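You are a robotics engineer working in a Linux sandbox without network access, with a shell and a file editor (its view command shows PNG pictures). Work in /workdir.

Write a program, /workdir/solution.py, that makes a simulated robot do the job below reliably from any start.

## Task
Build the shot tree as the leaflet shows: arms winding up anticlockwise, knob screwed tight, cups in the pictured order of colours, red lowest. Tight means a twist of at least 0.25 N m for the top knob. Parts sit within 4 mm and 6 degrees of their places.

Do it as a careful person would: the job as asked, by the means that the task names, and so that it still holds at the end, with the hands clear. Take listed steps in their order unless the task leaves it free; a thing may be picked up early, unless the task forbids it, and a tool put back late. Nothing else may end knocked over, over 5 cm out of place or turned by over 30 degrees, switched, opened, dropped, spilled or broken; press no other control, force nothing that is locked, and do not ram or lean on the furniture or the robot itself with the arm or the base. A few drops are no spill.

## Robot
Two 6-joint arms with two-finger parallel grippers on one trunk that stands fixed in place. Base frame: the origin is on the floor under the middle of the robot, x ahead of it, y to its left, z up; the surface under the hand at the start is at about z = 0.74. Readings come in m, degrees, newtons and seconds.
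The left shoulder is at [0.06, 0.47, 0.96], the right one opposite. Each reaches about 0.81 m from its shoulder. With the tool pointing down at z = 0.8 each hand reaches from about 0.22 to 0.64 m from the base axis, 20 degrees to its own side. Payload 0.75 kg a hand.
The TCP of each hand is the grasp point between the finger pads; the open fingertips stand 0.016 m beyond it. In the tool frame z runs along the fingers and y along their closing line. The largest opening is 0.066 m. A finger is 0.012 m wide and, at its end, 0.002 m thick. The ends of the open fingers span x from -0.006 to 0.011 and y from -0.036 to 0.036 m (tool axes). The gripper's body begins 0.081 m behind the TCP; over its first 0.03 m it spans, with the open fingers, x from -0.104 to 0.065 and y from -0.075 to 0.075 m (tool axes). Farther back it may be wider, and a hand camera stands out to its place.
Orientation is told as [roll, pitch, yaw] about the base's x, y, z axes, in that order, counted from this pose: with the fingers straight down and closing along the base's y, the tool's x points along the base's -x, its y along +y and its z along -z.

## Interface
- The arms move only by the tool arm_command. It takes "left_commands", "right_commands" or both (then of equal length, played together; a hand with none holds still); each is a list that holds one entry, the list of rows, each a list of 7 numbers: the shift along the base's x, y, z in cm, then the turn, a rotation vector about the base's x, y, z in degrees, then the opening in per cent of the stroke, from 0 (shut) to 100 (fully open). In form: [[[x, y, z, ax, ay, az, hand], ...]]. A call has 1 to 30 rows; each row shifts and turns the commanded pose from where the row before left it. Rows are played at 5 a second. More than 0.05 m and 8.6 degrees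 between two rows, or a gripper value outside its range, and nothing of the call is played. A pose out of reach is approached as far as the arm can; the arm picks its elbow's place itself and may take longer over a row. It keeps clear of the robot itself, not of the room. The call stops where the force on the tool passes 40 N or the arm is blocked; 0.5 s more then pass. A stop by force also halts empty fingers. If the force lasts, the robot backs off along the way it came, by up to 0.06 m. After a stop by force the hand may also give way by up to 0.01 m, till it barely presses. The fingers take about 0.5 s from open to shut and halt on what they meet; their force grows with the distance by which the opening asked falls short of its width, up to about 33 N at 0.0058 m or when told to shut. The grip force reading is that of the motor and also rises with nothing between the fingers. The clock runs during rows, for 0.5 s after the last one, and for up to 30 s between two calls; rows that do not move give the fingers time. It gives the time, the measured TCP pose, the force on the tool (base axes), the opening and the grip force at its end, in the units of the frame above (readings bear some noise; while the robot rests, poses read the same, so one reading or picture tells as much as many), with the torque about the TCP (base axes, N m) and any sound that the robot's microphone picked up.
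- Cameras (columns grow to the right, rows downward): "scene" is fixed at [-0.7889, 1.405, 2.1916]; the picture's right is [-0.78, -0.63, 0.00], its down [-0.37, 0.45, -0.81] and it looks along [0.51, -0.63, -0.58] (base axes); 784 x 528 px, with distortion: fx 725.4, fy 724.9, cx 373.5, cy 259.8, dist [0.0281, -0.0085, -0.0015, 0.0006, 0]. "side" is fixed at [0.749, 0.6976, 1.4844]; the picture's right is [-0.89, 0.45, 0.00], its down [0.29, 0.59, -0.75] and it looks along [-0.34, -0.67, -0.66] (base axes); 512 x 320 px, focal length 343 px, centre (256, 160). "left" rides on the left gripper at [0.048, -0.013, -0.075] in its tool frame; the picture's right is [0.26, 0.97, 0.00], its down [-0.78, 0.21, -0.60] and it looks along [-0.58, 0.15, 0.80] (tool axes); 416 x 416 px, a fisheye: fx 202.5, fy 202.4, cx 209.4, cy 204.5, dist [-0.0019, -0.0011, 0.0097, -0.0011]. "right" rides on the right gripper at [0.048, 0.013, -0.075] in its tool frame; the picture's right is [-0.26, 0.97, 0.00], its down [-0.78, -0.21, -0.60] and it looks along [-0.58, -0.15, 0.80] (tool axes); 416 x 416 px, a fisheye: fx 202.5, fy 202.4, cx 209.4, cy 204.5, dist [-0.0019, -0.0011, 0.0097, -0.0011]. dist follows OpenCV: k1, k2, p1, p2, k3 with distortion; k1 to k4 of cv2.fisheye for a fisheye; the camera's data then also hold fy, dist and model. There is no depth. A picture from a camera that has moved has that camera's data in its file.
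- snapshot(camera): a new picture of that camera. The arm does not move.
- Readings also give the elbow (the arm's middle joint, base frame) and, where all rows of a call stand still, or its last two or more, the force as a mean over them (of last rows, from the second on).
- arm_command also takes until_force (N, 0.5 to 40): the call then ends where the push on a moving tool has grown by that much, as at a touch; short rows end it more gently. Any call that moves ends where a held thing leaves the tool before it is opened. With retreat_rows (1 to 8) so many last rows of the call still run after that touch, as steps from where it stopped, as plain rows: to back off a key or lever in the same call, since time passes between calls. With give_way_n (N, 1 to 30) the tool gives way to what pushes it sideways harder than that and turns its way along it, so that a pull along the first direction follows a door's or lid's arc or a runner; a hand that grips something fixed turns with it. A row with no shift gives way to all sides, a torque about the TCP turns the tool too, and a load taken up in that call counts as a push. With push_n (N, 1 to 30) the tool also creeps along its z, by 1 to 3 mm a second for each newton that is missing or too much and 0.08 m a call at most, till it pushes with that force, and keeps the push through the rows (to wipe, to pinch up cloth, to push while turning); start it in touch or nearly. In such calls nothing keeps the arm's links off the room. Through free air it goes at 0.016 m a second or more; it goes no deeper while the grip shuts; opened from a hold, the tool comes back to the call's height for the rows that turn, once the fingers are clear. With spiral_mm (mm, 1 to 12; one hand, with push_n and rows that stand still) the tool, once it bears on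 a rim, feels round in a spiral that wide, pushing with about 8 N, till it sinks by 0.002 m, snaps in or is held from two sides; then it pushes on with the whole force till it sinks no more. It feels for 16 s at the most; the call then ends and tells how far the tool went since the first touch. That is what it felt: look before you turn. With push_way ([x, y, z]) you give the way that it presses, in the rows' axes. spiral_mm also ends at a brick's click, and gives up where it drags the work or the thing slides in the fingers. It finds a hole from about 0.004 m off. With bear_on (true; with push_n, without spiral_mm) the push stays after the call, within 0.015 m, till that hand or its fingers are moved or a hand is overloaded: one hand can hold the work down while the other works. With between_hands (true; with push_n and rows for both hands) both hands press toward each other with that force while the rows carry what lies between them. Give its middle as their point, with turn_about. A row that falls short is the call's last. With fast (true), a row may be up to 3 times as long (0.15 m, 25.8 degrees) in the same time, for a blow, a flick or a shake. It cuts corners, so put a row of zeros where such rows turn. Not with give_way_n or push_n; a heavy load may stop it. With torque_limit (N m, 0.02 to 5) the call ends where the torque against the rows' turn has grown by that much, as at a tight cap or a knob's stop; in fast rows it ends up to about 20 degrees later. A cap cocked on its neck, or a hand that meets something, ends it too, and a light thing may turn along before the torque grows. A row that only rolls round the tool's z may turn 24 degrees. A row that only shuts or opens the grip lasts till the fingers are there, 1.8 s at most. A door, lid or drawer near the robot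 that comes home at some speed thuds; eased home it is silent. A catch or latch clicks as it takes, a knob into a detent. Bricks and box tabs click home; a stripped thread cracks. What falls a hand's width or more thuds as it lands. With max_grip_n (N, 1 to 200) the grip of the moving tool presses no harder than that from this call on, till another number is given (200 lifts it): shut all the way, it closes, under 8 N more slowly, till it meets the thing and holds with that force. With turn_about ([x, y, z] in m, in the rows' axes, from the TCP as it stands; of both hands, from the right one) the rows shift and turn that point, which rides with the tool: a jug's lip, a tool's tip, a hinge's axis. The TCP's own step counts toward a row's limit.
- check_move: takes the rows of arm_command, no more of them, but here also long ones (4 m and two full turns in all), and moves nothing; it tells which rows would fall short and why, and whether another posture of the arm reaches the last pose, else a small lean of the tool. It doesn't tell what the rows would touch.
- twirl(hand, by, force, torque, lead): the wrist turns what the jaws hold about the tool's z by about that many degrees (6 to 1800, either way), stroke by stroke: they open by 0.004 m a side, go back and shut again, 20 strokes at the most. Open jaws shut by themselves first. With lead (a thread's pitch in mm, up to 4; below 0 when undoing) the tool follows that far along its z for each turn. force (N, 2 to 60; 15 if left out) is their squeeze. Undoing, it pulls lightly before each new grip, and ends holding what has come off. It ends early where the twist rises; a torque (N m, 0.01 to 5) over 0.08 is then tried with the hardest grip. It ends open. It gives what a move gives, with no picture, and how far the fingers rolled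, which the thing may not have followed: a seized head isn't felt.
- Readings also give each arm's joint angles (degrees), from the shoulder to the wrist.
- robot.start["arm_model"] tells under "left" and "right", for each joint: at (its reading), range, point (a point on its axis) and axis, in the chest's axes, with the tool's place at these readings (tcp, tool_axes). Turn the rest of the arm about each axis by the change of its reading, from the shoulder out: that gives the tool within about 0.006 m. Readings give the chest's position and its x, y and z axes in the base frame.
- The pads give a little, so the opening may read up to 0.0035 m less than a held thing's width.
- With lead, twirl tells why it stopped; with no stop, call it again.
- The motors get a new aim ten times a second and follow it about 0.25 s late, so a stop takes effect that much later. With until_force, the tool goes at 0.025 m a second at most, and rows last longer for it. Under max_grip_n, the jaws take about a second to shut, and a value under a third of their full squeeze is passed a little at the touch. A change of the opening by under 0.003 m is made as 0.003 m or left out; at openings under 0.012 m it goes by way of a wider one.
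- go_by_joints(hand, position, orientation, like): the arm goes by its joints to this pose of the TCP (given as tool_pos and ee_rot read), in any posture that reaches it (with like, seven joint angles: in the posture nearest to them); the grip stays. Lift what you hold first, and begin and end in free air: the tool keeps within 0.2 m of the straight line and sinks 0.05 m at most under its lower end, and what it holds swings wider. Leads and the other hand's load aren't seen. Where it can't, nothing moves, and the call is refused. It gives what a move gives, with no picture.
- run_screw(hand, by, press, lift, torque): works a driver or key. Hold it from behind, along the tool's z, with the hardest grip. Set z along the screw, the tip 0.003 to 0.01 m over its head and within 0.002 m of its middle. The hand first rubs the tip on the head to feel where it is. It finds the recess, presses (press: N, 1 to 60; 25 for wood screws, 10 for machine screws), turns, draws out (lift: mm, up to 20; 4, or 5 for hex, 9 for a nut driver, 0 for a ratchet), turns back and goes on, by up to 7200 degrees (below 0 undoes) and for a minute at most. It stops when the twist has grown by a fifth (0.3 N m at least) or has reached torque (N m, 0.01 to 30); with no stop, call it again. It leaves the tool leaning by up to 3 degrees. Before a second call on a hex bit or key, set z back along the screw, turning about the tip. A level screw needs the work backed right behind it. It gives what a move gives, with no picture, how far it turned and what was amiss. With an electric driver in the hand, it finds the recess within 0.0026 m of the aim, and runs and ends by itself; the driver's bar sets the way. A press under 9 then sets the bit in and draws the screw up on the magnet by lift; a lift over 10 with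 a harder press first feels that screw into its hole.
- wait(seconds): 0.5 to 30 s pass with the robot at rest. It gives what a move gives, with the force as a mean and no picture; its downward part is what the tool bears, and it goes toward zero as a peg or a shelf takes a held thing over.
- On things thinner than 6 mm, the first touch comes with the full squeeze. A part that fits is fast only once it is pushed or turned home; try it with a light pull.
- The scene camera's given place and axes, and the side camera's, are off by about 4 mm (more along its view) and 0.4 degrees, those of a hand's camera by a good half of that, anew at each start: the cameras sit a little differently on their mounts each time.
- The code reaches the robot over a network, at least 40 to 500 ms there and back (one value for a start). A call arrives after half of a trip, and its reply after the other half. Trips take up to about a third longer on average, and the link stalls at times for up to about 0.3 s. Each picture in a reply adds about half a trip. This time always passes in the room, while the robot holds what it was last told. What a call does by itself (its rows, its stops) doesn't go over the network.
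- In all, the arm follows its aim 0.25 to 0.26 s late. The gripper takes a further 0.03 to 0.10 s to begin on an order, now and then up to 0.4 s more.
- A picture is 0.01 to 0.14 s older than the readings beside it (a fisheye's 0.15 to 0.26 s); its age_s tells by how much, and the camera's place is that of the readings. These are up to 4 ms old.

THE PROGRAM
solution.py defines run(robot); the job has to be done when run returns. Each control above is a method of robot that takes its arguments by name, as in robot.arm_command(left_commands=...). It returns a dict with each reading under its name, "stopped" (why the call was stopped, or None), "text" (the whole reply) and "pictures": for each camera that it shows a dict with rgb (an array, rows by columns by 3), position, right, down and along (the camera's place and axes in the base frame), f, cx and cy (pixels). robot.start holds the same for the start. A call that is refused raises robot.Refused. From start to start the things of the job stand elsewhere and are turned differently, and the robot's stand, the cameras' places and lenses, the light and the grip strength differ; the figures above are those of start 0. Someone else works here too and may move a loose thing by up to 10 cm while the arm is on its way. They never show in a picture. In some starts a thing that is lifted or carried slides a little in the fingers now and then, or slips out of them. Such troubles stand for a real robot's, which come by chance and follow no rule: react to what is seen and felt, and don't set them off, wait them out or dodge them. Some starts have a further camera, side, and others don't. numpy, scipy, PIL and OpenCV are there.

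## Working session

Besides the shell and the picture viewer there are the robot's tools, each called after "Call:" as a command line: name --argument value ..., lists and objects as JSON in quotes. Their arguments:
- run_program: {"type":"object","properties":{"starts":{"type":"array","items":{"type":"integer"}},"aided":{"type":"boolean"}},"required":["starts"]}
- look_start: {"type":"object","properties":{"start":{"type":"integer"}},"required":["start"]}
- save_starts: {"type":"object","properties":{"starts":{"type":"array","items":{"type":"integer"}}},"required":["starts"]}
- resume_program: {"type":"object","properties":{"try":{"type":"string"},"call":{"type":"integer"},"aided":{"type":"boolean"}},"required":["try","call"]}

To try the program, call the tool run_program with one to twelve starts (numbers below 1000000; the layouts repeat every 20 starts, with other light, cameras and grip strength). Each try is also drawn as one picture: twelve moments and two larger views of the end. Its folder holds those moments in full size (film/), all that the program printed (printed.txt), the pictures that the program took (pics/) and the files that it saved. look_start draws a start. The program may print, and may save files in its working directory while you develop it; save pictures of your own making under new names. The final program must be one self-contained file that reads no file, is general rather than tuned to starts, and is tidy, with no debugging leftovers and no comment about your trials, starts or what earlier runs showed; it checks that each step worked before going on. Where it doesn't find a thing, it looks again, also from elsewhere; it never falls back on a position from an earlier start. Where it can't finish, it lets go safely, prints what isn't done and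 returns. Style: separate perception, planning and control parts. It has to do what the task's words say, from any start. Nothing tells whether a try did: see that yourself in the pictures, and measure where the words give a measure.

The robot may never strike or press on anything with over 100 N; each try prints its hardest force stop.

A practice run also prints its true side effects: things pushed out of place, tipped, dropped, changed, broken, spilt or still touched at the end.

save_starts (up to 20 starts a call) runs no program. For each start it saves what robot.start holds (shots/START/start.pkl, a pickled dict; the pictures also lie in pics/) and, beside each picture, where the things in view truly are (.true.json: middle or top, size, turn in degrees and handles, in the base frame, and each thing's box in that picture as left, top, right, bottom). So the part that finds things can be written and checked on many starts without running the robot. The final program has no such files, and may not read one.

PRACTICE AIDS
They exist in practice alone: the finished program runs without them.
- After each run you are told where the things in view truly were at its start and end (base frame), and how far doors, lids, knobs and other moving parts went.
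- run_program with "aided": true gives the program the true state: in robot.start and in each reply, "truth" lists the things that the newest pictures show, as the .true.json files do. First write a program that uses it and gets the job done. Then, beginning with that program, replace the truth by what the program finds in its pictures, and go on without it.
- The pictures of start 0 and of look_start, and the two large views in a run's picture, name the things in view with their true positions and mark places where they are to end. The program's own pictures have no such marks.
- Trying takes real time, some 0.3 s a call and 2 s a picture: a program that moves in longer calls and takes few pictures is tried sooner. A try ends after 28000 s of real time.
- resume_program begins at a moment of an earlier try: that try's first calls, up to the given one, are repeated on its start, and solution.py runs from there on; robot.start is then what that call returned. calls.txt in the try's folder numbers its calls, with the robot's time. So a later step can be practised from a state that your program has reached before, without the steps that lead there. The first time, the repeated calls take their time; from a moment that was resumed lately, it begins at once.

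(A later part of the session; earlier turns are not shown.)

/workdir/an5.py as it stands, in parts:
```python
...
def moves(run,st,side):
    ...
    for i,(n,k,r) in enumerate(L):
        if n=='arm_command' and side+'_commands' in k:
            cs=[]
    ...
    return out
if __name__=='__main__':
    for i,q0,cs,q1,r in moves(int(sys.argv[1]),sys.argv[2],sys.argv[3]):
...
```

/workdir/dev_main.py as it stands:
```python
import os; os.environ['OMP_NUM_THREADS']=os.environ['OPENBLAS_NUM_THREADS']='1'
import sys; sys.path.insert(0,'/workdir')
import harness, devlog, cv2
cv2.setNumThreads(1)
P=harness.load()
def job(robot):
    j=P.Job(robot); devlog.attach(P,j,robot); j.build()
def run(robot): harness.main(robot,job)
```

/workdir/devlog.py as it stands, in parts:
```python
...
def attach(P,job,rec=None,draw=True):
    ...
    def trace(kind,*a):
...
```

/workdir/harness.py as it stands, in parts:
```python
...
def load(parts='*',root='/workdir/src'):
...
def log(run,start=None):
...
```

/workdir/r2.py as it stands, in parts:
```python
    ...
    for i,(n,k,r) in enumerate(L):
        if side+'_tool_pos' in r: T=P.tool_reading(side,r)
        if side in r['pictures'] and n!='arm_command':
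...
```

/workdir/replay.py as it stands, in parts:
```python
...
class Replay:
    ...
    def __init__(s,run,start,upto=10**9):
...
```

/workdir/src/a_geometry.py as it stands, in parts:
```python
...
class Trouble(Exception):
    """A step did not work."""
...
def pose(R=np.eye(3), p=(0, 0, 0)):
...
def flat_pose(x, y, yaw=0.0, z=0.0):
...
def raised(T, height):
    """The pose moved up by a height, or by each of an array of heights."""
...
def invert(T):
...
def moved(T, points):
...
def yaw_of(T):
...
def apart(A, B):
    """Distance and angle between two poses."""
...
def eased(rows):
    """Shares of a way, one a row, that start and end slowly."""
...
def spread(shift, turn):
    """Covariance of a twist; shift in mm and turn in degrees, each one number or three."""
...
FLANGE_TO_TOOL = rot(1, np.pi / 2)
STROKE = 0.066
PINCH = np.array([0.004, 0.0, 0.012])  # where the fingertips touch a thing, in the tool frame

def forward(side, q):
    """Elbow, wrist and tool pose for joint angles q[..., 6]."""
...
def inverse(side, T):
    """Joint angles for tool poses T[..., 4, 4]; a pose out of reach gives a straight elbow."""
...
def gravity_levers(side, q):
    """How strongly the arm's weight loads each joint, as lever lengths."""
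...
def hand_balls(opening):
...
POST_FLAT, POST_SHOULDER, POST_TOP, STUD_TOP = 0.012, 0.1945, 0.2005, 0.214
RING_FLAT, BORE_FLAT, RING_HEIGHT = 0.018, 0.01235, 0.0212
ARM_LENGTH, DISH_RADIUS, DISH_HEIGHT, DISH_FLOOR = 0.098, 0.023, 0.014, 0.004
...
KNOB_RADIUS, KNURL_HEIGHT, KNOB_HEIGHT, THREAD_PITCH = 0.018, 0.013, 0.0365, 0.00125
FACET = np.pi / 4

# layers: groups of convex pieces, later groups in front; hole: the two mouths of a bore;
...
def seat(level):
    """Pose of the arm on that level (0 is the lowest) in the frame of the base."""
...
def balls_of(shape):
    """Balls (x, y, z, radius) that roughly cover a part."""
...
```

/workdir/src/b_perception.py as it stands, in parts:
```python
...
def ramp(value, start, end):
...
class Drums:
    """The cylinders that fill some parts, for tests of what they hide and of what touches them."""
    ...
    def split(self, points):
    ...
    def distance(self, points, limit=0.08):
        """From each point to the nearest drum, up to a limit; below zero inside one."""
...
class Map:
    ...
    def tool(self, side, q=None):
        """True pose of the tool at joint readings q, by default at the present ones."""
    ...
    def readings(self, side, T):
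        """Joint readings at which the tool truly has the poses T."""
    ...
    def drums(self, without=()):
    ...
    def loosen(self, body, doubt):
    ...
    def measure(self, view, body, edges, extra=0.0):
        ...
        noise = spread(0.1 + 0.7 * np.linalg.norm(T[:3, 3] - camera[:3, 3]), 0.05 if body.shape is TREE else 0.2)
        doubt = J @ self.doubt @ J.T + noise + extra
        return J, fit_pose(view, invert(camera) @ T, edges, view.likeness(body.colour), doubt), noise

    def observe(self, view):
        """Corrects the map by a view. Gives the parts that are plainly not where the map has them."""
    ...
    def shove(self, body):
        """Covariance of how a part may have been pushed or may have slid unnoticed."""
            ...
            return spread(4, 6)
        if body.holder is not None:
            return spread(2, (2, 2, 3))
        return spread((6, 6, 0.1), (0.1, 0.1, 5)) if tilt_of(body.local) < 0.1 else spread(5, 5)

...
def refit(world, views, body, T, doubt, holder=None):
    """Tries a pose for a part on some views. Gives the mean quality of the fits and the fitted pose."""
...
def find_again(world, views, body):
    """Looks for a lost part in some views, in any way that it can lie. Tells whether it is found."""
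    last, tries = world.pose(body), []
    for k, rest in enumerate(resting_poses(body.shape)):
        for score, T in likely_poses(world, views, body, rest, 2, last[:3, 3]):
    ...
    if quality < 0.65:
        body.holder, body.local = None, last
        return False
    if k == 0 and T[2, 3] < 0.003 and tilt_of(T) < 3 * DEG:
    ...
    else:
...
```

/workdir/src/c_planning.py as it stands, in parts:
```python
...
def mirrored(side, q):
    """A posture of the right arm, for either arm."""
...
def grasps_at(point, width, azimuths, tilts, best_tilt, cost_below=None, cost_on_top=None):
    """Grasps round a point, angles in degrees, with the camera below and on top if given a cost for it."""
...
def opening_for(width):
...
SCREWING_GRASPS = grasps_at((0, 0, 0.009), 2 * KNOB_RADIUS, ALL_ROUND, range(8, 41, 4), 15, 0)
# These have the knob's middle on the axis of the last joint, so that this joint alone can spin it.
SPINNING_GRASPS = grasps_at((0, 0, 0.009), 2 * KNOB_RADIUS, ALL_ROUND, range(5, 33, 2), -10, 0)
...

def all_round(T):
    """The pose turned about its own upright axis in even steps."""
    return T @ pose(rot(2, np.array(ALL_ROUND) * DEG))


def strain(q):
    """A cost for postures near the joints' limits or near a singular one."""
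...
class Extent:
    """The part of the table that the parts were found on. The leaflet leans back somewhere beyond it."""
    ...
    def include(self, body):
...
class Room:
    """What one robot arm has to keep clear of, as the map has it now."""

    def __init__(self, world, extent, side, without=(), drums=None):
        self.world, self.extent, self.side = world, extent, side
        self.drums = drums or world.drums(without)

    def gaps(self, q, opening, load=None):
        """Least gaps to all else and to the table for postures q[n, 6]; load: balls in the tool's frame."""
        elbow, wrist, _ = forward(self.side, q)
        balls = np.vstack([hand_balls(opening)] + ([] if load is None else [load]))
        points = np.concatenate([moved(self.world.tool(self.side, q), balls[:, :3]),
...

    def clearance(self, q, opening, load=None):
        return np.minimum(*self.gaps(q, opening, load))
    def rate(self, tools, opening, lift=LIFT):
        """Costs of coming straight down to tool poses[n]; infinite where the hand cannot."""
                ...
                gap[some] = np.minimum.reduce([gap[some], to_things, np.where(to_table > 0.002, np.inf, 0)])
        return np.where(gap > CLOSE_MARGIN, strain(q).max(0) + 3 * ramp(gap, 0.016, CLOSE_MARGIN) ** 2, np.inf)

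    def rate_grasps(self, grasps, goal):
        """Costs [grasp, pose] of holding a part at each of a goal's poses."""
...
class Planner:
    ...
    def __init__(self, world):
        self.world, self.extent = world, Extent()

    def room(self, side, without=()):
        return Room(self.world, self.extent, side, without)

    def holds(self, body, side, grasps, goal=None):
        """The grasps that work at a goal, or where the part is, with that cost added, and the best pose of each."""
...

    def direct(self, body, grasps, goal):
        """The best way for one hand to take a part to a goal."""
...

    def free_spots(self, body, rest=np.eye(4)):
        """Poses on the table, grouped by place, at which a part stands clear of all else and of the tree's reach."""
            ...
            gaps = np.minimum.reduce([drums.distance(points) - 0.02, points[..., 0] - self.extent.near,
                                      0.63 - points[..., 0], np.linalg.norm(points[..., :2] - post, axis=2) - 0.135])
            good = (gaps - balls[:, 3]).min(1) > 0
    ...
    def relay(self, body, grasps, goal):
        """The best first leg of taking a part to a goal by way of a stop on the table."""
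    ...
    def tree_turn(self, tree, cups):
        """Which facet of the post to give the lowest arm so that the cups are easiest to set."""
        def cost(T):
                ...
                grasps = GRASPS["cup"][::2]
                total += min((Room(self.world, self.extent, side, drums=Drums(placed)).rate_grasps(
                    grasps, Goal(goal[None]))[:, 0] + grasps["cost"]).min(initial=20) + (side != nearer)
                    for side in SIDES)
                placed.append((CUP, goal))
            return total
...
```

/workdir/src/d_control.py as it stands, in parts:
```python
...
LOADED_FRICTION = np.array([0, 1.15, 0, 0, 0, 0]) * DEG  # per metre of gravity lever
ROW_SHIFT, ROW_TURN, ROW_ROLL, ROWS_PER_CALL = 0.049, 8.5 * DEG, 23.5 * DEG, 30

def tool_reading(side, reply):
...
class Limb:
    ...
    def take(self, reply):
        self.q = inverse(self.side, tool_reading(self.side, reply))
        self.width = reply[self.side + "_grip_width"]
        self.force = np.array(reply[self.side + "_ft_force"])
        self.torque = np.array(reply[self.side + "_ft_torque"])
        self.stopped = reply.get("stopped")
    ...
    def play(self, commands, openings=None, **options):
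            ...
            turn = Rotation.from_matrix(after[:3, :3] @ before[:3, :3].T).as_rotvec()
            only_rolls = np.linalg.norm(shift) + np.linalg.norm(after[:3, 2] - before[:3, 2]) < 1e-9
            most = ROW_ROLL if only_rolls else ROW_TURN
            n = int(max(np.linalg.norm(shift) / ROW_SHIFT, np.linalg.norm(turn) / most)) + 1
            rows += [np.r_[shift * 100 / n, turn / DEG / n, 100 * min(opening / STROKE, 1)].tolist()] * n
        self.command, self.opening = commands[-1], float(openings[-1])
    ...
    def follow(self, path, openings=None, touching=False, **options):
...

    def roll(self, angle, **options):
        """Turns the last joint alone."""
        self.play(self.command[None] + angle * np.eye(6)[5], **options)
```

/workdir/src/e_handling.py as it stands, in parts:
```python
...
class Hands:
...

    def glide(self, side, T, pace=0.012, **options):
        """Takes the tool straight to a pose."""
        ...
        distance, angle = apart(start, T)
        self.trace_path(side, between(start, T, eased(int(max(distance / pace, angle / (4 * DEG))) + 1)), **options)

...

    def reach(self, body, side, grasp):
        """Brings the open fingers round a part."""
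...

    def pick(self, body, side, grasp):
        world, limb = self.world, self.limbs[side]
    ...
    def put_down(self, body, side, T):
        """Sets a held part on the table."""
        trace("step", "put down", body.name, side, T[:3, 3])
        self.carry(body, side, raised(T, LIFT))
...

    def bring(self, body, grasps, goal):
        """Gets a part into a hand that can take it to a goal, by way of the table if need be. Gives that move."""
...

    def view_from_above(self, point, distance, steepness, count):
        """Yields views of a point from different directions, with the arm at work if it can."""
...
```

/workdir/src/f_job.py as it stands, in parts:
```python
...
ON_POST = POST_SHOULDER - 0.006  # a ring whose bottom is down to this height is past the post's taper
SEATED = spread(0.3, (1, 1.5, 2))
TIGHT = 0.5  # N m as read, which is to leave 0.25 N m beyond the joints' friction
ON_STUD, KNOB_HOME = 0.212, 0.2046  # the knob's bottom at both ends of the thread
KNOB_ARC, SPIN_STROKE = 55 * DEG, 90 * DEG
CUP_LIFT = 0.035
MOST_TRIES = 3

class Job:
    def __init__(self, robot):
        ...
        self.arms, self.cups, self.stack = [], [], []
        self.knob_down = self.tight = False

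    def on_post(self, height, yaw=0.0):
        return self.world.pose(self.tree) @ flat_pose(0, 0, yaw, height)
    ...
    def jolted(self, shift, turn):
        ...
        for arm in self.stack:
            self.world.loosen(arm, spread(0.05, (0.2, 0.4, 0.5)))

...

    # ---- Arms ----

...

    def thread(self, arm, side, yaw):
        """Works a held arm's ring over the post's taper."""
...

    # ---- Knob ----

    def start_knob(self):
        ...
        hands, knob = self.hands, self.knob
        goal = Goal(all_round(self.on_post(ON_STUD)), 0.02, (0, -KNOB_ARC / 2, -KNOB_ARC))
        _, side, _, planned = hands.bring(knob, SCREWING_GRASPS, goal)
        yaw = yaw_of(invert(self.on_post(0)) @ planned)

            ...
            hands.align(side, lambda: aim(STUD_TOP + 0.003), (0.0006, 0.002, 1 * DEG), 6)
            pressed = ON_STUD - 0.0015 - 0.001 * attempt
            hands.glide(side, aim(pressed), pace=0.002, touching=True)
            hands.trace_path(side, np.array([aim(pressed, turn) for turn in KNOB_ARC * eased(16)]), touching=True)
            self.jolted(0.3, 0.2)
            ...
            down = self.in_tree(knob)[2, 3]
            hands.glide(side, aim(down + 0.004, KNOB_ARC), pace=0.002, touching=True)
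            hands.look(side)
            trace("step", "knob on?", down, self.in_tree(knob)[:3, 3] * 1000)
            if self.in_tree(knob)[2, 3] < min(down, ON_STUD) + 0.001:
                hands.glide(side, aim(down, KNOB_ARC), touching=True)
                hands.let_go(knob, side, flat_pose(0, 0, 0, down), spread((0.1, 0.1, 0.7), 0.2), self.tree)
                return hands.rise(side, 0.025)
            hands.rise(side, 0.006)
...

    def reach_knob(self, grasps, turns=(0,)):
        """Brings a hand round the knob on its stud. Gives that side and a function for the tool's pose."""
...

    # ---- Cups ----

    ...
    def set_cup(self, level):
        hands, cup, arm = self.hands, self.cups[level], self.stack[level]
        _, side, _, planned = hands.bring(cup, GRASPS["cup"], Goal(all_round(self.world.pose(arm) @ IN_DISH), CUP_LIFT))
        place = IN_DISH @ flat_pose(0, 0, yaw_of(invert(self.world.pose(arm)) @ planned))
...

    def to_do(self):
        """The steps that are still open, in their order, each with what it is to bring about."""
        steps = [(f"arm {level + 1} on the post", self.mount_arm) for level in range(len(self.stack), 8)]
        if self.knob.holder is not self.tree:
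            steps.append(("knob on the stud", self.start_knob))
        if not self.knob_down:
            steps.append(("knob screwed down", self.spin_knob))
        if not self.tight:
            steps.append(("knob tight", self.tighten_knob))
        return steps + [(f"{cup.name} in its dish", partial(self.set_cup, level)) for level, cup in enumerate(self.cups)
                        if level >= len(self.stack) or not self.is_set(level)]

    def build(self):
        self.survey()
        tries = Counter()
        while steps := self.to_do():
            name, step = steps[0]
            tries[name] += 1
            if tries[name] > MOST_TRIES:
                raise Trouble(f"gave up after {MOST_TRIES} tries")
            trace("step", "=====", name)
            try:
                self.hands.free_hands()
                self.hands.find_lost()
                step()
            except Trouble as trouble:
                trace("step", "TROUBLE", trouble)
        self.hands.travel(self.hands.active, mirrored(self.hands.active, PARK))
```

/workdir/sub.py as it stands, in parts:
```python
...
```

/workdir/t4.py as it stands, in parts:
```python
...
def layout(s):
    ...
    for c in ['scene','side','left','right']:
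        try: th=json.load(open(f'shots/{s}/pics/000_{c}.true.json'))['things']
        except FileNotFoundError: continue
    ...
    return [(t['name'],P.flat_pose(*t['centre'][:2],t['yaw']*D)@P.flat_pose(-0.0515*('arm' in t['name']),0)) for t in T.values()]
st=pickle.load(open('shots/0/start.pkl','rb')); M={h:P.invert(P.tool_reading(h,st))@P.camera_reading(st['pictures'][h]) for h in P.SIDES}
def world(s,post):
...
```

```bash
cd /workdir; python - <<'E'
from sub import *
sub(A,"0.018, 0.01235, 0.0212","0.018, 0.01235, 0.021")
# perception
sub(B,'''        doubt = J @ self.doubt @ J.T + noise + extra
''','''        doubt = J @ self.doubt @ J.T + noise + extra
        if body.shape is not ARM and edges.outer.all():
            noise[5, 5] = 1.0  # a round outline tells nothing of the turn
''')
sub(B,'''        if body.holder is not None:
            return spread(2, (2, 2, 3))
''','''        if body.holder is not None:
            return spread(0, (0, 0, 3)) if body.shape is ARM else spread(2, (3, 3, 0))
''')
sub(B,'''    last, tries = world.pose(body), []
''','''    holder, local, last, tries = body.holder, body.local, world.pose(body), []
    quality, T = refit(world, views, body, local, world.shove(body) + spread(1, 1), holder)
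    if quality > 0.75:
        world.put(body, T, world.shove(body) + spread(0.3, 0.3), holder)
        return True
''')
sub(B,"        body.holder, body.local = None, last\n","        body.holder, body.local = holder, local\n")
# planning
cut(C,"# These have the knob's middle","\n\ndef all_round",'''STRAIGHTENING_GRASPS = grasps_at((ARM_LENGTH, 0, 0.008), 2 * DISH_RADIUS,
                                 [a + b for a in (0, 180) for b in range(-45, 46, 15)], range(5, 56, 10), 20, 0, 0.5)
''')
sub(C,'''    def __init__(self, world, extent, side, without=(), drums=None):
        self.world, self.extent, self.side = world, extent, side
        self.drums = drums or world.drums(without)
''','''    def __init__(self, planner, side, drums):
        self.world, self.extent, self.shunned = planner.world, planner.extent, planner.shunned[side]
        self.side, self.drums = side, drums
''')
cut(C,"        elbow, wrist, _ = forward(self.side, q)\n","    def clearance",'''        elbow, wrist, as_read = forward(self.side, q)
        hand = hand_balls(opening)
        balls = hand if load is None else np.vstack([hand, load])
        points = np.concatenate([moved(self.world.tool(self.side, q), balls[:, :3]),
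                                 np.stack([elbow, (elbow + wrist) / 2], 1)], 1)
        radii = np.r_[balls[:, 3], 0.04, 0.04]
        x, y, z = np.moveaxis(points, 2, 0)
        leaflet = np.interp(y, self.extent.y, self.extent.far) + 0.5 * z - x
        parked_arm = np.maximum(0.36 + SIDES[self.side] * y, x - 0.42)
        gaps = np.minimum.reduce([self.drums.distance(points), leaflet, parked_arm, 0.72 - np.abs(y)]) - radii
        trunk = (moved(as_read, balls[:, :3])[..., ::2] - TRUNK_EDGE).max(2) - balls[:, 3]
        return np.minimum(gaps.min(1), trunk.min(1)), (z - radii).min(1)

''')
sub(A,"STROKE = 0.066\n","TRUNK_EDGE = np.array([0.182, 0.135])  # x and z of the upper front edge that the robot keeps its hands off\nSTROKE = 0.066\n")
sub(C,'''        return np.where(gap > CLOSE_MARGIN, strain(q).max(0) + 3 * ramp(gap, 0.016, CLOSE_MARGIN) ** 2, np.inf)
''','''        costs = strain(q).max(0) + 3 * ramp(gap, 0.016, CLOSE_MARGIN) ** 2
        for T in self.shunned:
            near = np.linalg.norm(tools[:, :3, 3] - T[:3, 3], axis=1) < 0.09
            costs += 1.5 * near * ((tools[:, :3, :3] * T[:3, :3]).sum((1, 2)) > 1 + 2 * np.cos(20 * DEG))
        return np.where(gap > CLOSE_MARGIN, costs, np.inf)
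''')
sub(C,'''        self.world, self.extent = world, Extent()

    def room(self, side, without=()):
        return Room(self.world, self.extent, side, without)
''','''        self.world, self.extent = world, Extent()
        self.shunned = {side: [] for side in SIDES}  # tool poses at which something went wrong

    def room(self, side, without=()):
        return Room(self, side, self.world.drums(without))
''')
cut(C,"    def direct(self","    def free_spots",'''    def direct(self, body, grasps, goal, fetch=True):
        """The best way for one hand to hold a part at a goal, and to fetch it from where it is."""
        best = NO_MOVE
        for side in SIDES:
            usable, poses = self.holds(body, side, self.holds(body, side, grasps)[0] if fetch else grasps, goal)
            if len(usable) and usable["cost"].min() < best.cost:
                k = usable["cost"].argmin()
                best = Move(usable["cost"][k], side, usable[k], poses[k])
        return best

''')
sub(C,'''                total += min((Room(self.world, self.extent, side, drums=Drums(placed)).rate_grasps(
                    grasps, Goal(goal[None]))[:, 0] + grasps["cost"]).min(initial=20) + (side != nearer)
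                    for side in SIDES)
''','''                costs = {side: Room(self, side, Drums(placed)).rate_grasps(grasps, Goal(goal[None]))[:, 0]
                         for side in SIDES}
                total += min((costs[side] + grasps["cost"]).min(initial=20) + (side != nearer) for side in SIDES)
''')
sub(C,"post, axis=2) - 0.135])","post, axis=2) - CROWN - 0.012])")
sub(A,"FACET = np.pi / 4\n","FACET, CROWN = np.pi / 4, ARM_LENGTH + DISH_RADIUS\n")
# control
cut(Dd,"\n    def roll(self",None,"")
sub(Dd,'''            only_rolls = np.linalg.norm(shift) + np.linalg.norm(after[:3, 2] - before[:3, 2]) < 1e-9
            most = ROW_ROLL if only_rolls else ROW_TURN
            n = int(max(np.linalg.norm(shift) / ROW_SHIFT, np.linalg.norm(turn) / most)) + 1
''','''            n = int(max(np.linalg.norm(shift) / ROW_SHIFT, np.linalg.norm(turn) / ROW_TURN)) + 1
''')
sub(Dd,"ROW_SHIFT, ROW_TURN, ROW_ROLL, ROWS_PER_CALL = 0.049, 8.5 * DEG, 23.5 * DEG, 30","ROW_SHIFT, ROW_TURN, ROWS_PER_CALL = 0.049, 8.5 * DEG, 30")
# handling
cut(E,"    def reach(self","    def pick(self",'''    def reach(self, body, side, grasp, lift=LIFT, place=None):
        """Brings the open fingers round a part, or round the pose place() that the part is near to."""
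        world = self.world
        trace("step", "reach", body.name, side, grasp)

        def aim():
            return (place() if place else world.pose(body)) @ grasp["tool"]

        planned = aim()
        self.travel(side, world.readings(side, raised(planned, lift)), opening_for(grasp["width"]))
        self.look(side)
        body.lost |= body.holder is None and not body.seen
        shift = apart(planned, aim())[0]
        if body.lost or shift > 0.015:
            raise Trouble(f"the {body.name} is not where it was")
        if shift > 0.003 and np.isinf(self.planner.room(side, [body]).rate(aim()[None], self.limbs[side].width, lift)[0]):
            raise Trouble(f"no room to take the {body.name}")
        self.glide(side, aim())
        if self.align(side, aim, (0.0015, 0.002, 3 * DEG), 3) > 2.5 or body.lost:
            raise Trouble(f"cannot get the fingers round the {body.name}")

''')
cut(E,"    def bring(self","    def view_from_above",'''    def shift(self, body, leg):
        self.pick(body, leg.side, leg.grasp)
        self.put_down(body, leg.side, leg.pose)
        self.find_lost()

    def bring(self, body, grasps, goal):
        """Gets a part into a hand that can take it to a goal, by way of the table if need be. Gives that move."""
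        for stops in range(3):
            move = self.planner.direct(body, grasps, goal)
            if move.cost > 3.5 + 3 * stops:
                leg = self.planner.relay(body, grasps, goal)
                trace("step", "relay", move.cost, leg.cost)
                if leg.cost + 2 < move.cost:
                    self.shift(body, leg)
                    continue
            if move.side:
                self.pick(body, move.side, move.grasp)
                return move
            break
        raise Trouble(f"no way to take the {body.name} to its place")

''')
# job
sub(F,"SEATED = spread(0.3, (1, 1.5, 2))","SEATED = spread(0.25, (0.4, 0.6, 2))")
cut(F,"TIGHT = 0.5","CUP_LIFT",'''ON_STUD, KNOB_HOME = 0.2093, FIRST_SEAT + 8 * RING_HEIGHT  # the knob's bottom at both ends of the thread
STARTING_TURN, KNOB_LIFT = 55 * DEG, 0.025
# Twists in N m, as read. They leave room for the joints' friction over the 0.25 N m that are asked for.
TIGHT, TIGHT_IF_LASTING = 0.45, 0.35
''')
sub(F,"        self.knob_down = self.tight = False\n","        self.tight = False\n")
sub(F,"spread(0.05, (0.2, 0.4, 0.5))","spread(0, (0, 0, turn))")
cut(F,"    # ---- Arms ----","    def thread(self",'''    def task_for(self, body):
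        """The grasps with which a part can be set in its place, and that place."""
        if body.shape is ARM:
            level = len(self.stack)
            lowest = max(seat(level)[2, 3], 0.165)
            return THREADING_GRASPS, Goal(self.on_post(lowest, level * FACET)[None], OVER_STUD - lowest)
        if body.shape is KNOB:
            return SCREWING_GRASPS, Goal(all_round(self.on_post(ON_STUD)), KNOB_LIFT, clockwise(STARTING_TURN))
        level = self.cups.index(body)
        arm = self.stack[level].local if level < len(self.stack) else seat(level)
        return GRASPS["cup"], Goal(all_round(self.on_post(0) @ arm @ IN_DISH), CUP_LIFT)

    def remoteness(self, body):
        """Level distance from the post's axis to a part."""
        balls = balls_of(body.shape)
        return (np.linalg.norm(moved(self.in_tree(body), balls[:, :3])[:, :2], axis=1) - balls[:, 3]).min()

    def clear_away(self, body):
        """Takes a part out from under the tree's crown."""
        leg = self.planner.relay(body, *self.task_for(body))
        if leg.side is None:
            raise Trouble(f"no way to clear the {body.name} away")
        self.hands.shift(body, leg)

    # ---- Arms ----

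    def mount_arm(self):
        """Puts the next arm on the post."""
        level = len(self.stack)
        arm = min((arm for arm in self.arms if arm not in self.stack), key=lambda arm: 8 * min(
            self.remoteness(arm), 0.25) + min(self.planner.direct(arm, *self.task_for(arm)).cost, 5))
        side = self.hands.bring(arm, *self.task_for(arm)).side
        self.thread(arm, side, level * FACET)
        self.lower(arm, side, level)
        if not arm.sliding:
            for below in range(level + 1):
                self.straighten(below)

''')
sub(F,'''    # ---- Knob ----
''','''    def straighten(self, level):
        """Takes a seated arm to the middle of its play on the post, by shutting the fingers round its dish."""
        hands, arm = self.hands, self.stack[level]
        off = yaw_of(invert(seat(level)) @ arm.local)
        unsure = np.sqrt(self.world.doubt[arm.slot, arm.slot][5, 5])
        trace("step", "straight?", level, off / DEG, unsure / DEG)
        if abs(off) < 1.5 * DEG:
            return

        def place():
            return self.on_post(0) @ seat(level)

        cost, side, grasp, _ = self.planner.direct(arm, STRAIGHTENING_GRASPS, Goal(place()[None], CUP_LIFT), False)
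        if cost > 4:
            return
        hands.reach(arm, side, grasp, CUP_LIFT, place)
        hands.limbs[side].grip(0, 4)
        hands.let_go(arm, side, seat(level), SEATED, self.tree)
        for above in self.stack[level + 1:]:
            above.local = flat_pose(0, 0, -off) @ above.local
            self.world.loosen(above, spread(0, (0, 0, 2)))
        hands.rise(side, CUP_LIFT)
        self.jolted(0.3, 0.3)
        hands.look(side)
        trace("step", "straightened", np.array([yaw_of(invert(seat(k)) @ a.local) / DEG for k, a in enumerate(self.stack)]))

    # ---- Knob ----
''')
cut(F,"        goal = Goal(all_round(self.on_post(ON_STUD)), 0.02","        yaw = yaw_of(invert(self.on_post(0))",'''        self.tight = False
        _, side, _, planned = hands.bring(knob, *self.task_for(knob))
''')
s=open(F).read().replace("KNOB_ARC * eased(16)","STARTING_TURN * eased(16)").replace("0.004, KNOB_ARC)","0.004, STARTING_TURN)").replace("aim(down, KNOB_ARC)","aim(down, STARTING_TURN)").replace("pressed = ON_STUD - 0.0015 - 0.001 * attempt","pressed = ON_STUD - 0.001 * attempt").replace("min(down, ON_STUD) + 0.001","min(down, ON_STUD + 0.001) + 0.001").replace("return hands.rise(side, 0.025)","return hands.rise(side, KNOB_LIFT)"); open(F,'w').write(s)
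cut(F,"    def reach_knob(self","    # ---- Cups ----",'''    def screw_knob(self):
        """Turns the knob down in strokes about the post until it is tight."""
        hands, knob = self.hands, self.knob
        moves = {arc: self.planner.direct(knob, SCREWING_GRASPS, Goal(
            self.world.pose(knob)[None], KNOB_LIFT, clockwise(arc)), False) for arc in DEG * np.array([40, 60, 80, 100])}
        arc = min(moves, key=lambda arc: moves[arc].cost + 250 * DEG / arc)
        _, side, grasp, _ = moves[arc]
        trace("step", "arc", arc / DEG, [round(m.cost, 1) for m in moves.values()])
        if side is None:
            raise Trouble("no hand can turn the knob")

        def aim(turn=0.0):
            return self.world.pose(knob) @ flat_pose(0, 0, -turn, -THREAD_PITCH * turn / (2 * np.pi)) @ grasp["tool"]

        hands.reach(knob, side, grasp, KNOB_LIFT)
        limb, resists = hands.limbs[side], False
        for _ in range(int(9 * 2 * np.pi / arc)):
            limb.grip(0, SQUEEZE["knob"])
            if not resists:
                path = np.array([aim(turn) for turn in arc * eased(int(arc / (5 * DEG)))])
                limb.follow(self.world.readings(side, path), touching=True, torque_limit=0.15)
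                resists = bool(limb.stopped) or limb.torque[2] > 0.2
                trace("step", "stroke", limb.stopped, limb.force, limb.torque, limb.width)
            else:
                resists = self.tighten(side, aim, arc)
            limb.grip(opening_for(2 * KNOB_RADIUS))
            self.world.move(side, limb.q)
            knob.local = raised(knob.local, -THREAD_PITCH * arc / (2 * np.pi))
            self.world.loosen(knob, spread((0, 0, 0.25), 0))
            self.jolted(0.5, 0.4)
            hands.glide(side, aim(), turn_pace=7 * DEG)
            hands.align(side, aim, (0.0012, 0.0015, 3 * DEG), 0 if self.tight else 3)
            trace("step", "knob at", knob.local[2, 3] * 1000, "tree", self.tree.local[:2, 3] * 1000, yaw_of(self.tree.local) / DEG)
            if self.tight or knob.lost:
                break
        hands.rise(side, KNOB_LIFT)
        self.tight &= knob.local[2, 3] < KNOB_HOME + 0.003
        if not self.tight:
            raise Trouble("the knob is not down and tight")

    def tighten(self, side, aim, arc):
        """Turns the gripped knob in small steps, reading the twist after each. Tells whether it resists."""
        turn, twists = 0.0, [0.0] * 5
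        while turn < arc and not self.tight:
            turn += (8 if twists[-1] < 0.2 else 3) * DEG
            self.hands.glide(side, aim(turn), touching=True)
            twists.append(self.hands.limbs[side].torque[2])
            self.tight = np.mean(twists[-2:]) > TIGHT or np.mean(twists[-5:]) > TIGHT_IF_LASTING
        trace("step", "twists", np.array(twists[5:]), turn / DEG)
        return np.mean(twists[-3:]) > 0.1

''')
sub(F,'''hands.bring(cup, GRASPS["cup"], Goal(all_round(self.world.pose(arm) @ IN_DISH), CUP_LIFT))''','''hands.bring(cup, *self.task_for(cup))''')
cut(F,"    def to_do(self",None,'''    def to_do(self):
        """The steps that are still open, in their order, each with what it is to bring about."""
        steps = []
        if len(self.stack) < 8:
            steps += [(f"part {k} clear of the tree", partial(self.clear_away, body))
                      for k, body in enumerate(self.world.bodies)
                      if body.holder is None and body is not self.tree and self.remoteness(body) < CROWN]
        steps += [(f"arm {level + 1} on the post", self.mount_arm) for level in range(len(self.stack), 8)]
        if self.knob.holder is not self.tree:
            steps.append(("knob on the stud", self.start_knob))
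        if self.knob.holder is not self.tree or not self.tight:
            steps.append(("knob tight", self.screw_knob))
        return steps + [(f"{cup.name} in its dish", partial(self.set_cup, level)) for level, cup in enumerate(self.cups)
                        if level >= len(self.stack) or not self.is_set(level)]

    def inspect(self):
        """Looks at the whole tree once more, and gives the steps that turn out to be open."""
        for _ in self.hands.view_from_above(self.on_post(0.12)[:3, 3], 0.3, 55 * DEG, 2):
            trace("step", "inspect", [b.name for b in self.world.bodies if not b.seen])
        trace("step", "final", np.array([yaw_of(invert(seat(k)) @ a.local) / DEG for k, a in enumerate(self.stack)]), np.array([np.hypot(*self.in_dish(k)[:2, 3]) * 1000 for k in range(8)]))
        return self.to_do()

    def build(self):
        hands, tries = self.hands, Counter()
        self.survey()
        while self.to_do() or self.inspect():
            try:
                hands.free_hands()
                hands.find_lost()
                for name, step in self.to_do()[:1]:
                    tries[name] += 1
                    trace("step", "=====", name)
                    step()
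            except Trouble as trouble:
                trace("step", "TROUBLE", trouble)
                tries["after trouble"] += 0.34
                self.planner.shunned[hands.active].append(self.world.tool(hands.active))
            if max(tries.values(), default=0) > MOST_TRIES:
                raise Trouble("too many tries")
        hands.travel(hands.active, mirrored(hands.active, PARK))
''')
sub(F,"MOST_TRIES = 3","MOST_TRIES = 4")
sub(C,'''def strain(q):''','''def clockwise(angle):
    return 0, -angle / 2, -angle


def strain(q):''')
sub(E,'''    def glide(self, side, T, pace=0.012, **options):''','''    def glide(self, side, T, pace=0.012, turn_pace=4 * DEG, **options):''')
sub(E,"angle / (4 * DEG))) + 1)","angle / turn_pace)) + 1)")
E
cp dev_main.py solution.py
cat > r1.py <<'E'
import replay,harness,sys,numpy as np,devlog
P=harness.load(); D=P.DEG
R=replay.Replay(int(sys.argv[1]),sys.argv[2]); j=P.Job(R); devlog.attach(P,j,R,False)
try: j.build()
except replay.End as e: print(e)
E
python r1.py 24 0 | tail -8; python -m pyflakes --version
```

```text
   path c57 l at [471.23  -1.97 221.34] err [ 0.39  0.11 -1.98] [ 0.04  0.06 -0.67] F [ 5.6 -3.7  0.8] T [ 0.09  0.08 -0.04] w 35.3
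   look c58 tre:0.28/0.64/2 arm*:0.88/0.74/0 n 13
   align [0.41 1.93 0.7 ]
   path c59 l at [470.99  -2.15 222.09] err [ 0.16 -0.14 13.7 ] [ 0.01  0.1  -0.87] F [ 1.5 -0.6 -0.7] T [-0.06  0.   -0.01] w 35.3
   look c60 tre:0.31/0.62/1 arm*:0.88/0.75/0 n 13
c60 threaded? 0 [ -0.11   0.11 202.13   0.05  -0.02  -0.89]
   path c61 l at [470.92  -1.37 209.3 ] err [  0.05   0.7  -22.8 ] [-0.27 -0.01  0.23] F [-1.5  0.4 -1.3] T [-0.09  0.    0.02] w 35.3
diverged at 62: arm_command vs snapshot
python3.13: No module named pyflakes
```

```bash
cd /workdir; cat > fake.py <<'E'
"kinematic stand-in: the map is the truth; tests flow and planning"
import os; os.environ['OMP_NUM_THREADS']=os.environ['OPENBLAS_NUM_THREADS']='1'
import harness,sys,json,time,pickle,numpy as np,devlog,traceback
from scipy.spatial.transform import Rotation as Rot
P=harness.load(); D=P.DEG
def layout(s):
    T={}
    for c in ['scene','side','left','right']:
        try: th=json.load(open(f'shots/{s}/pics/000_{c}.true.json'))['things']
        except FileNotFoundError: continue
        for t in th: T[tuple(t['centre'])]=t
    return [(t['name'],P.flat_pose(*t['centre'][:2],t['yaw']*D)@P.flat_pose(-0.0515*('arm' in t['name']),0)) for t in T.values()]
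class Fake:
    def __init__(s):
        s.start=pickle.load(open('shots/0/start.pkl','rb')); s.r=dict(s.start); s.log=[0]; s.width=0.036; s.strokes=0; s.rows=0
        s.C={}
        for h in P.SIDES: q=P.inverse(h,P.tool_reading(h,s.r)); s.C[h]=P.forward(h,q-P.JOINT_SAG*P.gravity_levers(h,q))[2]
    def arm_command(s,**k):
        h='left' if 'left_commands' in k else 'right'; rows=k[h+'_commands'][0]; C=C0=s.C[h]; s.log.append(0); s.rows+=len(rows)+3
        for row in rows:
            assert np.linalg.norm(row[:3])<=5 and np.linalg.norm(row[3:6])<=8.6 and 0<=row[6]<=100
            C=P.pose(Rot.from_rotvec(np.array(row[3:6])*D).as_matrix()@C[:3,:3],C[:3,3]+np.array(row[:3])/100)
        s.C[h]=C; q=c=P.inverse(h,C)
        for _ in range(3): q=c+P.JOINT_SAG*P.gravity_levers(h,q)
        T=P.forward(h,q)[2]; r=s.r=dict(s.r,stopped=None); j=s.job
        if j.knob.holder==h and 0.002<C[2,3]-C0[2,3]<0.005 and j.in_tree(j.knob)[2,3]>0.2 and j.in_tree(j.knob)[2,3]<0.212: return r
        r[h+'_tool_pos']=T[:3,3]+[0,0,0.74]; r[h+'_ee_rot']=Rot.from_matrix(T[:3,:3]@P.FINGERS_DOWN.T).as_euler('xyz',degrees=True)
        r[h+'_grip_width']=rows[-1][6]/100*0.066 or s.width-0.001
        r[h+'_ft_torque']=[0,0,0.5*(j.knob.holder is j.tree and j.knob.local[2,3]<0.2025)]
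        return r
def make(s,post=None,seed=0):
    R=Fake(); j=P.Job(R); R.job=j; W=j.world; H=j.hands; rng=np.random.default_rng(s+100*seed); lay=layout(s)
    j.tree=W.add(P.TREE,'dark')
    for n,T in lay:
        b=W.add(P.ARM,'gold') if 'arm' in n else W.add(P.CUP,n.split()[0]); b.local=T
    j.knob=W.add(P.KNOB,'dark'); dr=W.drums([j.tree,j.knob])
    if post is None:
        c=np.c_[rng.uniform(0.38,0.54,2000),rng.uniform(-0.13,0.1,2000),np.full(2000,0.005)]; post=c[dr.distance(c,0.2).argmax()][:2]
    j.tree.local=P.flat_pose(*post); dr=W.drums([j.knob])
    while 1:
        c=np.array([rng.uniform(0.28,0.66),rng.uniform(-0.45,0.45),0.005])
        if dr.distance(c[None])[0]>0.045 and np.linalg.norm(c[:2]-post)>0.15: j.knob.local=P.flat_pose(*c[:2]); break
    j.arms=[b for b in W.bodies if b.shape is P.ARM]; j.cups=sorted((b for b in W.bodies if b.shape is P.CUP),key=lambda b:P.COLOUR_ORDER.index(b.colour))
    def survey():
        for h,L in H.limbs.items(): L.travel([P.mirrored(h,P.PARK)]); W.move(h,L.q)
        for b in W.bodies: j.planner.extent.include(b)
        j.tree.local=j.tree.local@P.flat_pose(0,0,j.planner.tree_turn(j.tree,j.cups))
    def look(side):
        for b in W.bodies: b.seen=True
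    reach=H.reach
    def myreach(body,side,grasp,*a): R.width=float(grasp['width']); return reach(body,side,grasp,*a)
    j.survey=survey; H.look=look; H.reach=myreach
    return R,j
if __name__=='__main__':
  for s in eval(sys.argv[1]):
    R,j=make(s); t=time.process_time(); out=[]
    if len(j.world.bodies)<18: print(s,'incomplete'); continue
    def trace(kind,*a):
        if kind=='step':
            if a[0]=='reach': out.append('%s%s%.1f'%(a[1].split()[0][:3],a[2][0].upper(),a[3]['cost']))
            elif a[0]=='put down': out.append('>')
            elif a[0]=='arc': out.append('arc%d'%a[1])
            elif a[0]=='TROUBLE': out.append('\n  !!%s!!'%a[1])
    P.trace=trace
    if len(sys.argv)>2: devlog.attach(P,j,R,False)
    try: j.build()
    except P.Trouble as e: out.append('FAILED')
    print(s,j.tree.local[:2,3],round(P.yaw_of(j.tree.local)/D),'calls',len(R.log),'cpu %d'%(time.process_time()-t),' '.join(out),flush=True)
E
(python fake.py "range(0,10)" > f0.txt 2>&1 &  python fake.py "range(10,20)" > f1.txt 2>&1; wait); cat f0.txt f1.txt
```

```text
0 [ 0.39 -0.05] 90 calls 311 cpu 9 armR0.5 armR0.5 armL0.5 armR0.5 armL0.7 armR1.0 armL2.3 armL0.6 knoL0.3 arc100 knoR0.0 redR0.0 oraL0.0 yelR0.0 greL0.0 teaR0.0 bluL0.0 > bluR0.4 purR0.0 pinL0.0
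1 [ 0.49 -0.03] 90 calls 82 cpu 2 armR0.5 armR0.5 armR0.5 armR0.5 armR0.5 armL0.0 > armR0.5 
  !!no way to take the arm to its place!! 
  !!no way to take the arm to its place!! 
  !!no way to take the arm to its place!! 
  !!no way to take the arm to its place!! 
  !!no way to take the arm to its place!! FAILED
2 [0.4 0. ] 135 calls 84 cpu 2 armR0.5 armL0.5 armR0.5 armL0.6 armL1.0 armL0.5 armL0.5 
  !!no way to take the arm to its place!! 
  !!no way to take the arm to its place!! 
  !!no way to take the arm to its place!! 
  !!no way to take the arm to its place!! 
  !!no way to take the arm to its place!! FAILED
3 [0.42 0.01] 135 calls 315 cpu 7 armL0.5 armR0.5 armR0.5 armR0.5 armL0.5 armL1.1 armL1.2 > armL0.5 armR0.2 > armR0.6 knoR0.1 arc100 knoL0.1 redR0.0 oraL0.0 yelR0.0 greL0.4 teaR0.0 bluL0.3 purR2.5 pinL0.0
4 [ 0.53 -0.12] 135 calls 359 cpu 8 armR0.5 armR0.7 armR0.5 armR0.5 armL0.0 > armR0.5 armR1.7 armL0.0 > armR0.5 armL0.0 > armR0.6 knoL0.0 > knoR0.1 arc100 knoR0.2 redR0.0 oraL0.4 yelR0.0 greL0.0 > greR0.0 teaR0.0 bluL0.7 > bluR1.0 purR1.7 pinL0.4
5 [ 0.46 -0.07] 90 calls 339 cpu 13 armR0.5 armR0.5 armR0.5 armR0.5 armL0.8 armR1.4 > armR0.5 armL1.1 > armL0.9 armL0.0 > armL1.2 knoL1.9 arc100 knoR0.0 redR0.0 oraL0.0 yelR0.0 greL0.4 teaR0.0 bluL0.0 > bluR0.0 purR0.0 pinL0.4
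6 [ 0.46 -0.05] 180 calls 317 cpu 7 armR0.5 armR0.5 armR0.6 armL0.7 armR1.0 armL0.8 armL0.8 armR1.4 > armR0.6 knoR0.1 arc100 knoR0.2 redR0.0 oraL0.4 yelR0.0 greL0.0 > greR0.0 teaR0.4 bluL0.0 purR0.4 pinL0.0
7 [ 0.44 -0.11] 135 calls 334 cpu 10 armR0.5 armR0.5 armR0.5 armR0.5 armR0.5 armL0.8 armL0.7 > armR0.5 armL2.3 knoL0.0 > knoR0.0 arc100 knoR0.0 redR0.0 oraL0.0 yelR0.0 greL0.0 > greR0.0 teaR0.0 bluL0.1 > bluR0.0 purR0.0 pinL0.0
8 [ 0.38 -0.01] 180 calls 118 cpu 4 armR0.0 > pinL0.0 > armR0.5 armR0.5 armL0.9 armL0.5 armR0.6 armL0.5 armL0.0 > armL0.5 
  !!no way to take the arm to its place!! 
  !!no way to take the arm to its place!! 
  !!no way to take the arm to its place!! 
  !!no way to take the arm to its place!! 
  !!no way to take the arm to its place!! FAILED
9 [ 0.42 -0.05] 180 calls 69 cpu 3 armR0.6 armL0.5 armL0.5 armR1.6 armR0.3 > armR0.5 
  !!no way to take the arm to its place!! 
  !!no way to take the arm to its place!! 
  !!no way to take the arm to its place!! 
  !!no way to take the arm to its place!! 
  !!no way to take the arm to its place!! FAILED
10 [0.46 0.01] 45 calls 91 cpu 3 armR0.5 armL0.5 armL0.5 armL0.5 armR0.7 armR0.8 armL3.7 > armL0.5 
  !!no way to take the arm to its place!! 
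  !!no way to take the arm to its place!! 
  !!no way to take the arm to its place!! 
  !!no way to take the arm to its place!! 
  !!no way to take the arm to its place!! FAILED
11 [ 0.54 -0.11] 135 calls 70 cpu 2 armR0.5 armR0.5 armR0.5 armR0.6 armR0.8 armR0.5 
  !!no way to take the arm to its place!! 
  !!no way to take the arm to its place!! 
  !!no way to take the arm to its place!! 
  !!no way to take the arm to its place!! 
  !!no way to take the arm to its place!! FAILED
12 [ 0.39 -0.12] 135 calls 331 cpu 10 armR0.5 armR1.1 armR0.5 armR0.6 armR0.8 armL0.9 armL0.0 > armR0.8 armL0.0 > armR0.6 knoL1.9 arc100 knoR0.0 redR0.0 oraL0.0 yelR0.0 greL0.0 > greR0.0 teaR0.0 bluL3.5 purR0.0 pinL0.0
13 [0.48 0.01] 90 calls 70 cpu 2 armL0.5 armL0.5 armR0.7 armR0.6 armR0.6 armL1.5 
  !!no way to take the arm to its place!! 
  !!no way to take the arm to its place!! 
  !!no way to take the arm to its place!! 
  !!no way to take the arm to its place!! 
  !!no way to take the arm to its place!! FAILED
14 [0.45 0.01] 45 calls 316 cpu 7 armL0.5 armL0.5 armR0.6 armL0.5 armR0.5 armL1.0 armL2.7 armL0.4 > armL0.6 knoR0.3 arc100 knoL0.4 redR0.0 > redL0.0 oraL0.0 yelR0.0 greL0.0 teaR0.0 bluL1.1 purR0.4 pinL0.4
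15 [ 0.5  -0.02] -90 calls 306 cpu 8 armR0.5 armL0.8 armR0.5 armR0.5 armL0.8 armL0.8 armR0.5 armL0.4 > armR0.7 knoL1.1 arc100 knoR1.3 redR0.0 oraL0.0 > oraR0.0 yelR1.0 greL0.0 teaR1.1 bluL0.0 purR0.0 
  !!no way to take the pink cup to its place!! 
  !!no way to take the pink cup to its place!! 
  !!no way to take the pink cup to its place!! 
  !!no way to take the pink cup to its place!! 
  !!no way to take the pink cup to its place!! FAILED
16 [ 0.44 -0.1 ] 135 calls 326 cpu 8 armR0.5 armR0.5 armR0.5 armR0.5 armR0.5 armR1.4 armL1.4 armL0.0 > armR0.6 knoR0.0 arc100 knoR0.0 redR0.0 oraL0.0 yelR0.0 greL0.0 > greR0.0 teaR0.0 bluL1.0 > bluR0.0 purR0.1 pinL0.0
17 [ 0.49 -0.07] 90 calls 366 cpu 9 armR0.5 armR0.7 armR0.9 armR0.6 > armR0.5 armL1.1 > armR0.5 armL1.4 armL0.0 > armR0.5 armL0.4 > 
  !!no free way for the left arm!! > armL0.0 > armR0.6 knoL0.0 > knoR0.1 arc100 knoR0.2 redR0.6 oraL0.0 yelR0.0 greL0.4 teaR0.0 bluR2.1 purR0.6 pinL0.4
18 [ 0.52 -0.07] 135 calls 355 cpu 8 armR0.5 armR0.5 armR0.5 armR0.5 armR0.5 armL0.4 > armR0.5 armR2.6 armL0.0 > armR0.8 knoL0.0 > knoR0.1 arc100 knoR0.4 redR0.0 oraL0.0 yelR0.0 greL0.0 > greR0.0 teaR0.0 bluL0.0 > bluR1.0 purR2.3 pinL0.0
19 [ 0.43 -0.02] 180 calls 312 cpu 8 armR0.5 armL0.5 armR0.5 armR0.5 armL1.8 armL0.5 armL1.7 armR0.7 > armR0.6 knoR0.1 arc100 knoR0.2 redR0.0 oraL0.4 yelR0.0 greL0.0 > greR0.0 teaR0.2 bluL2.1 purR0.6 pinL0.0
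```

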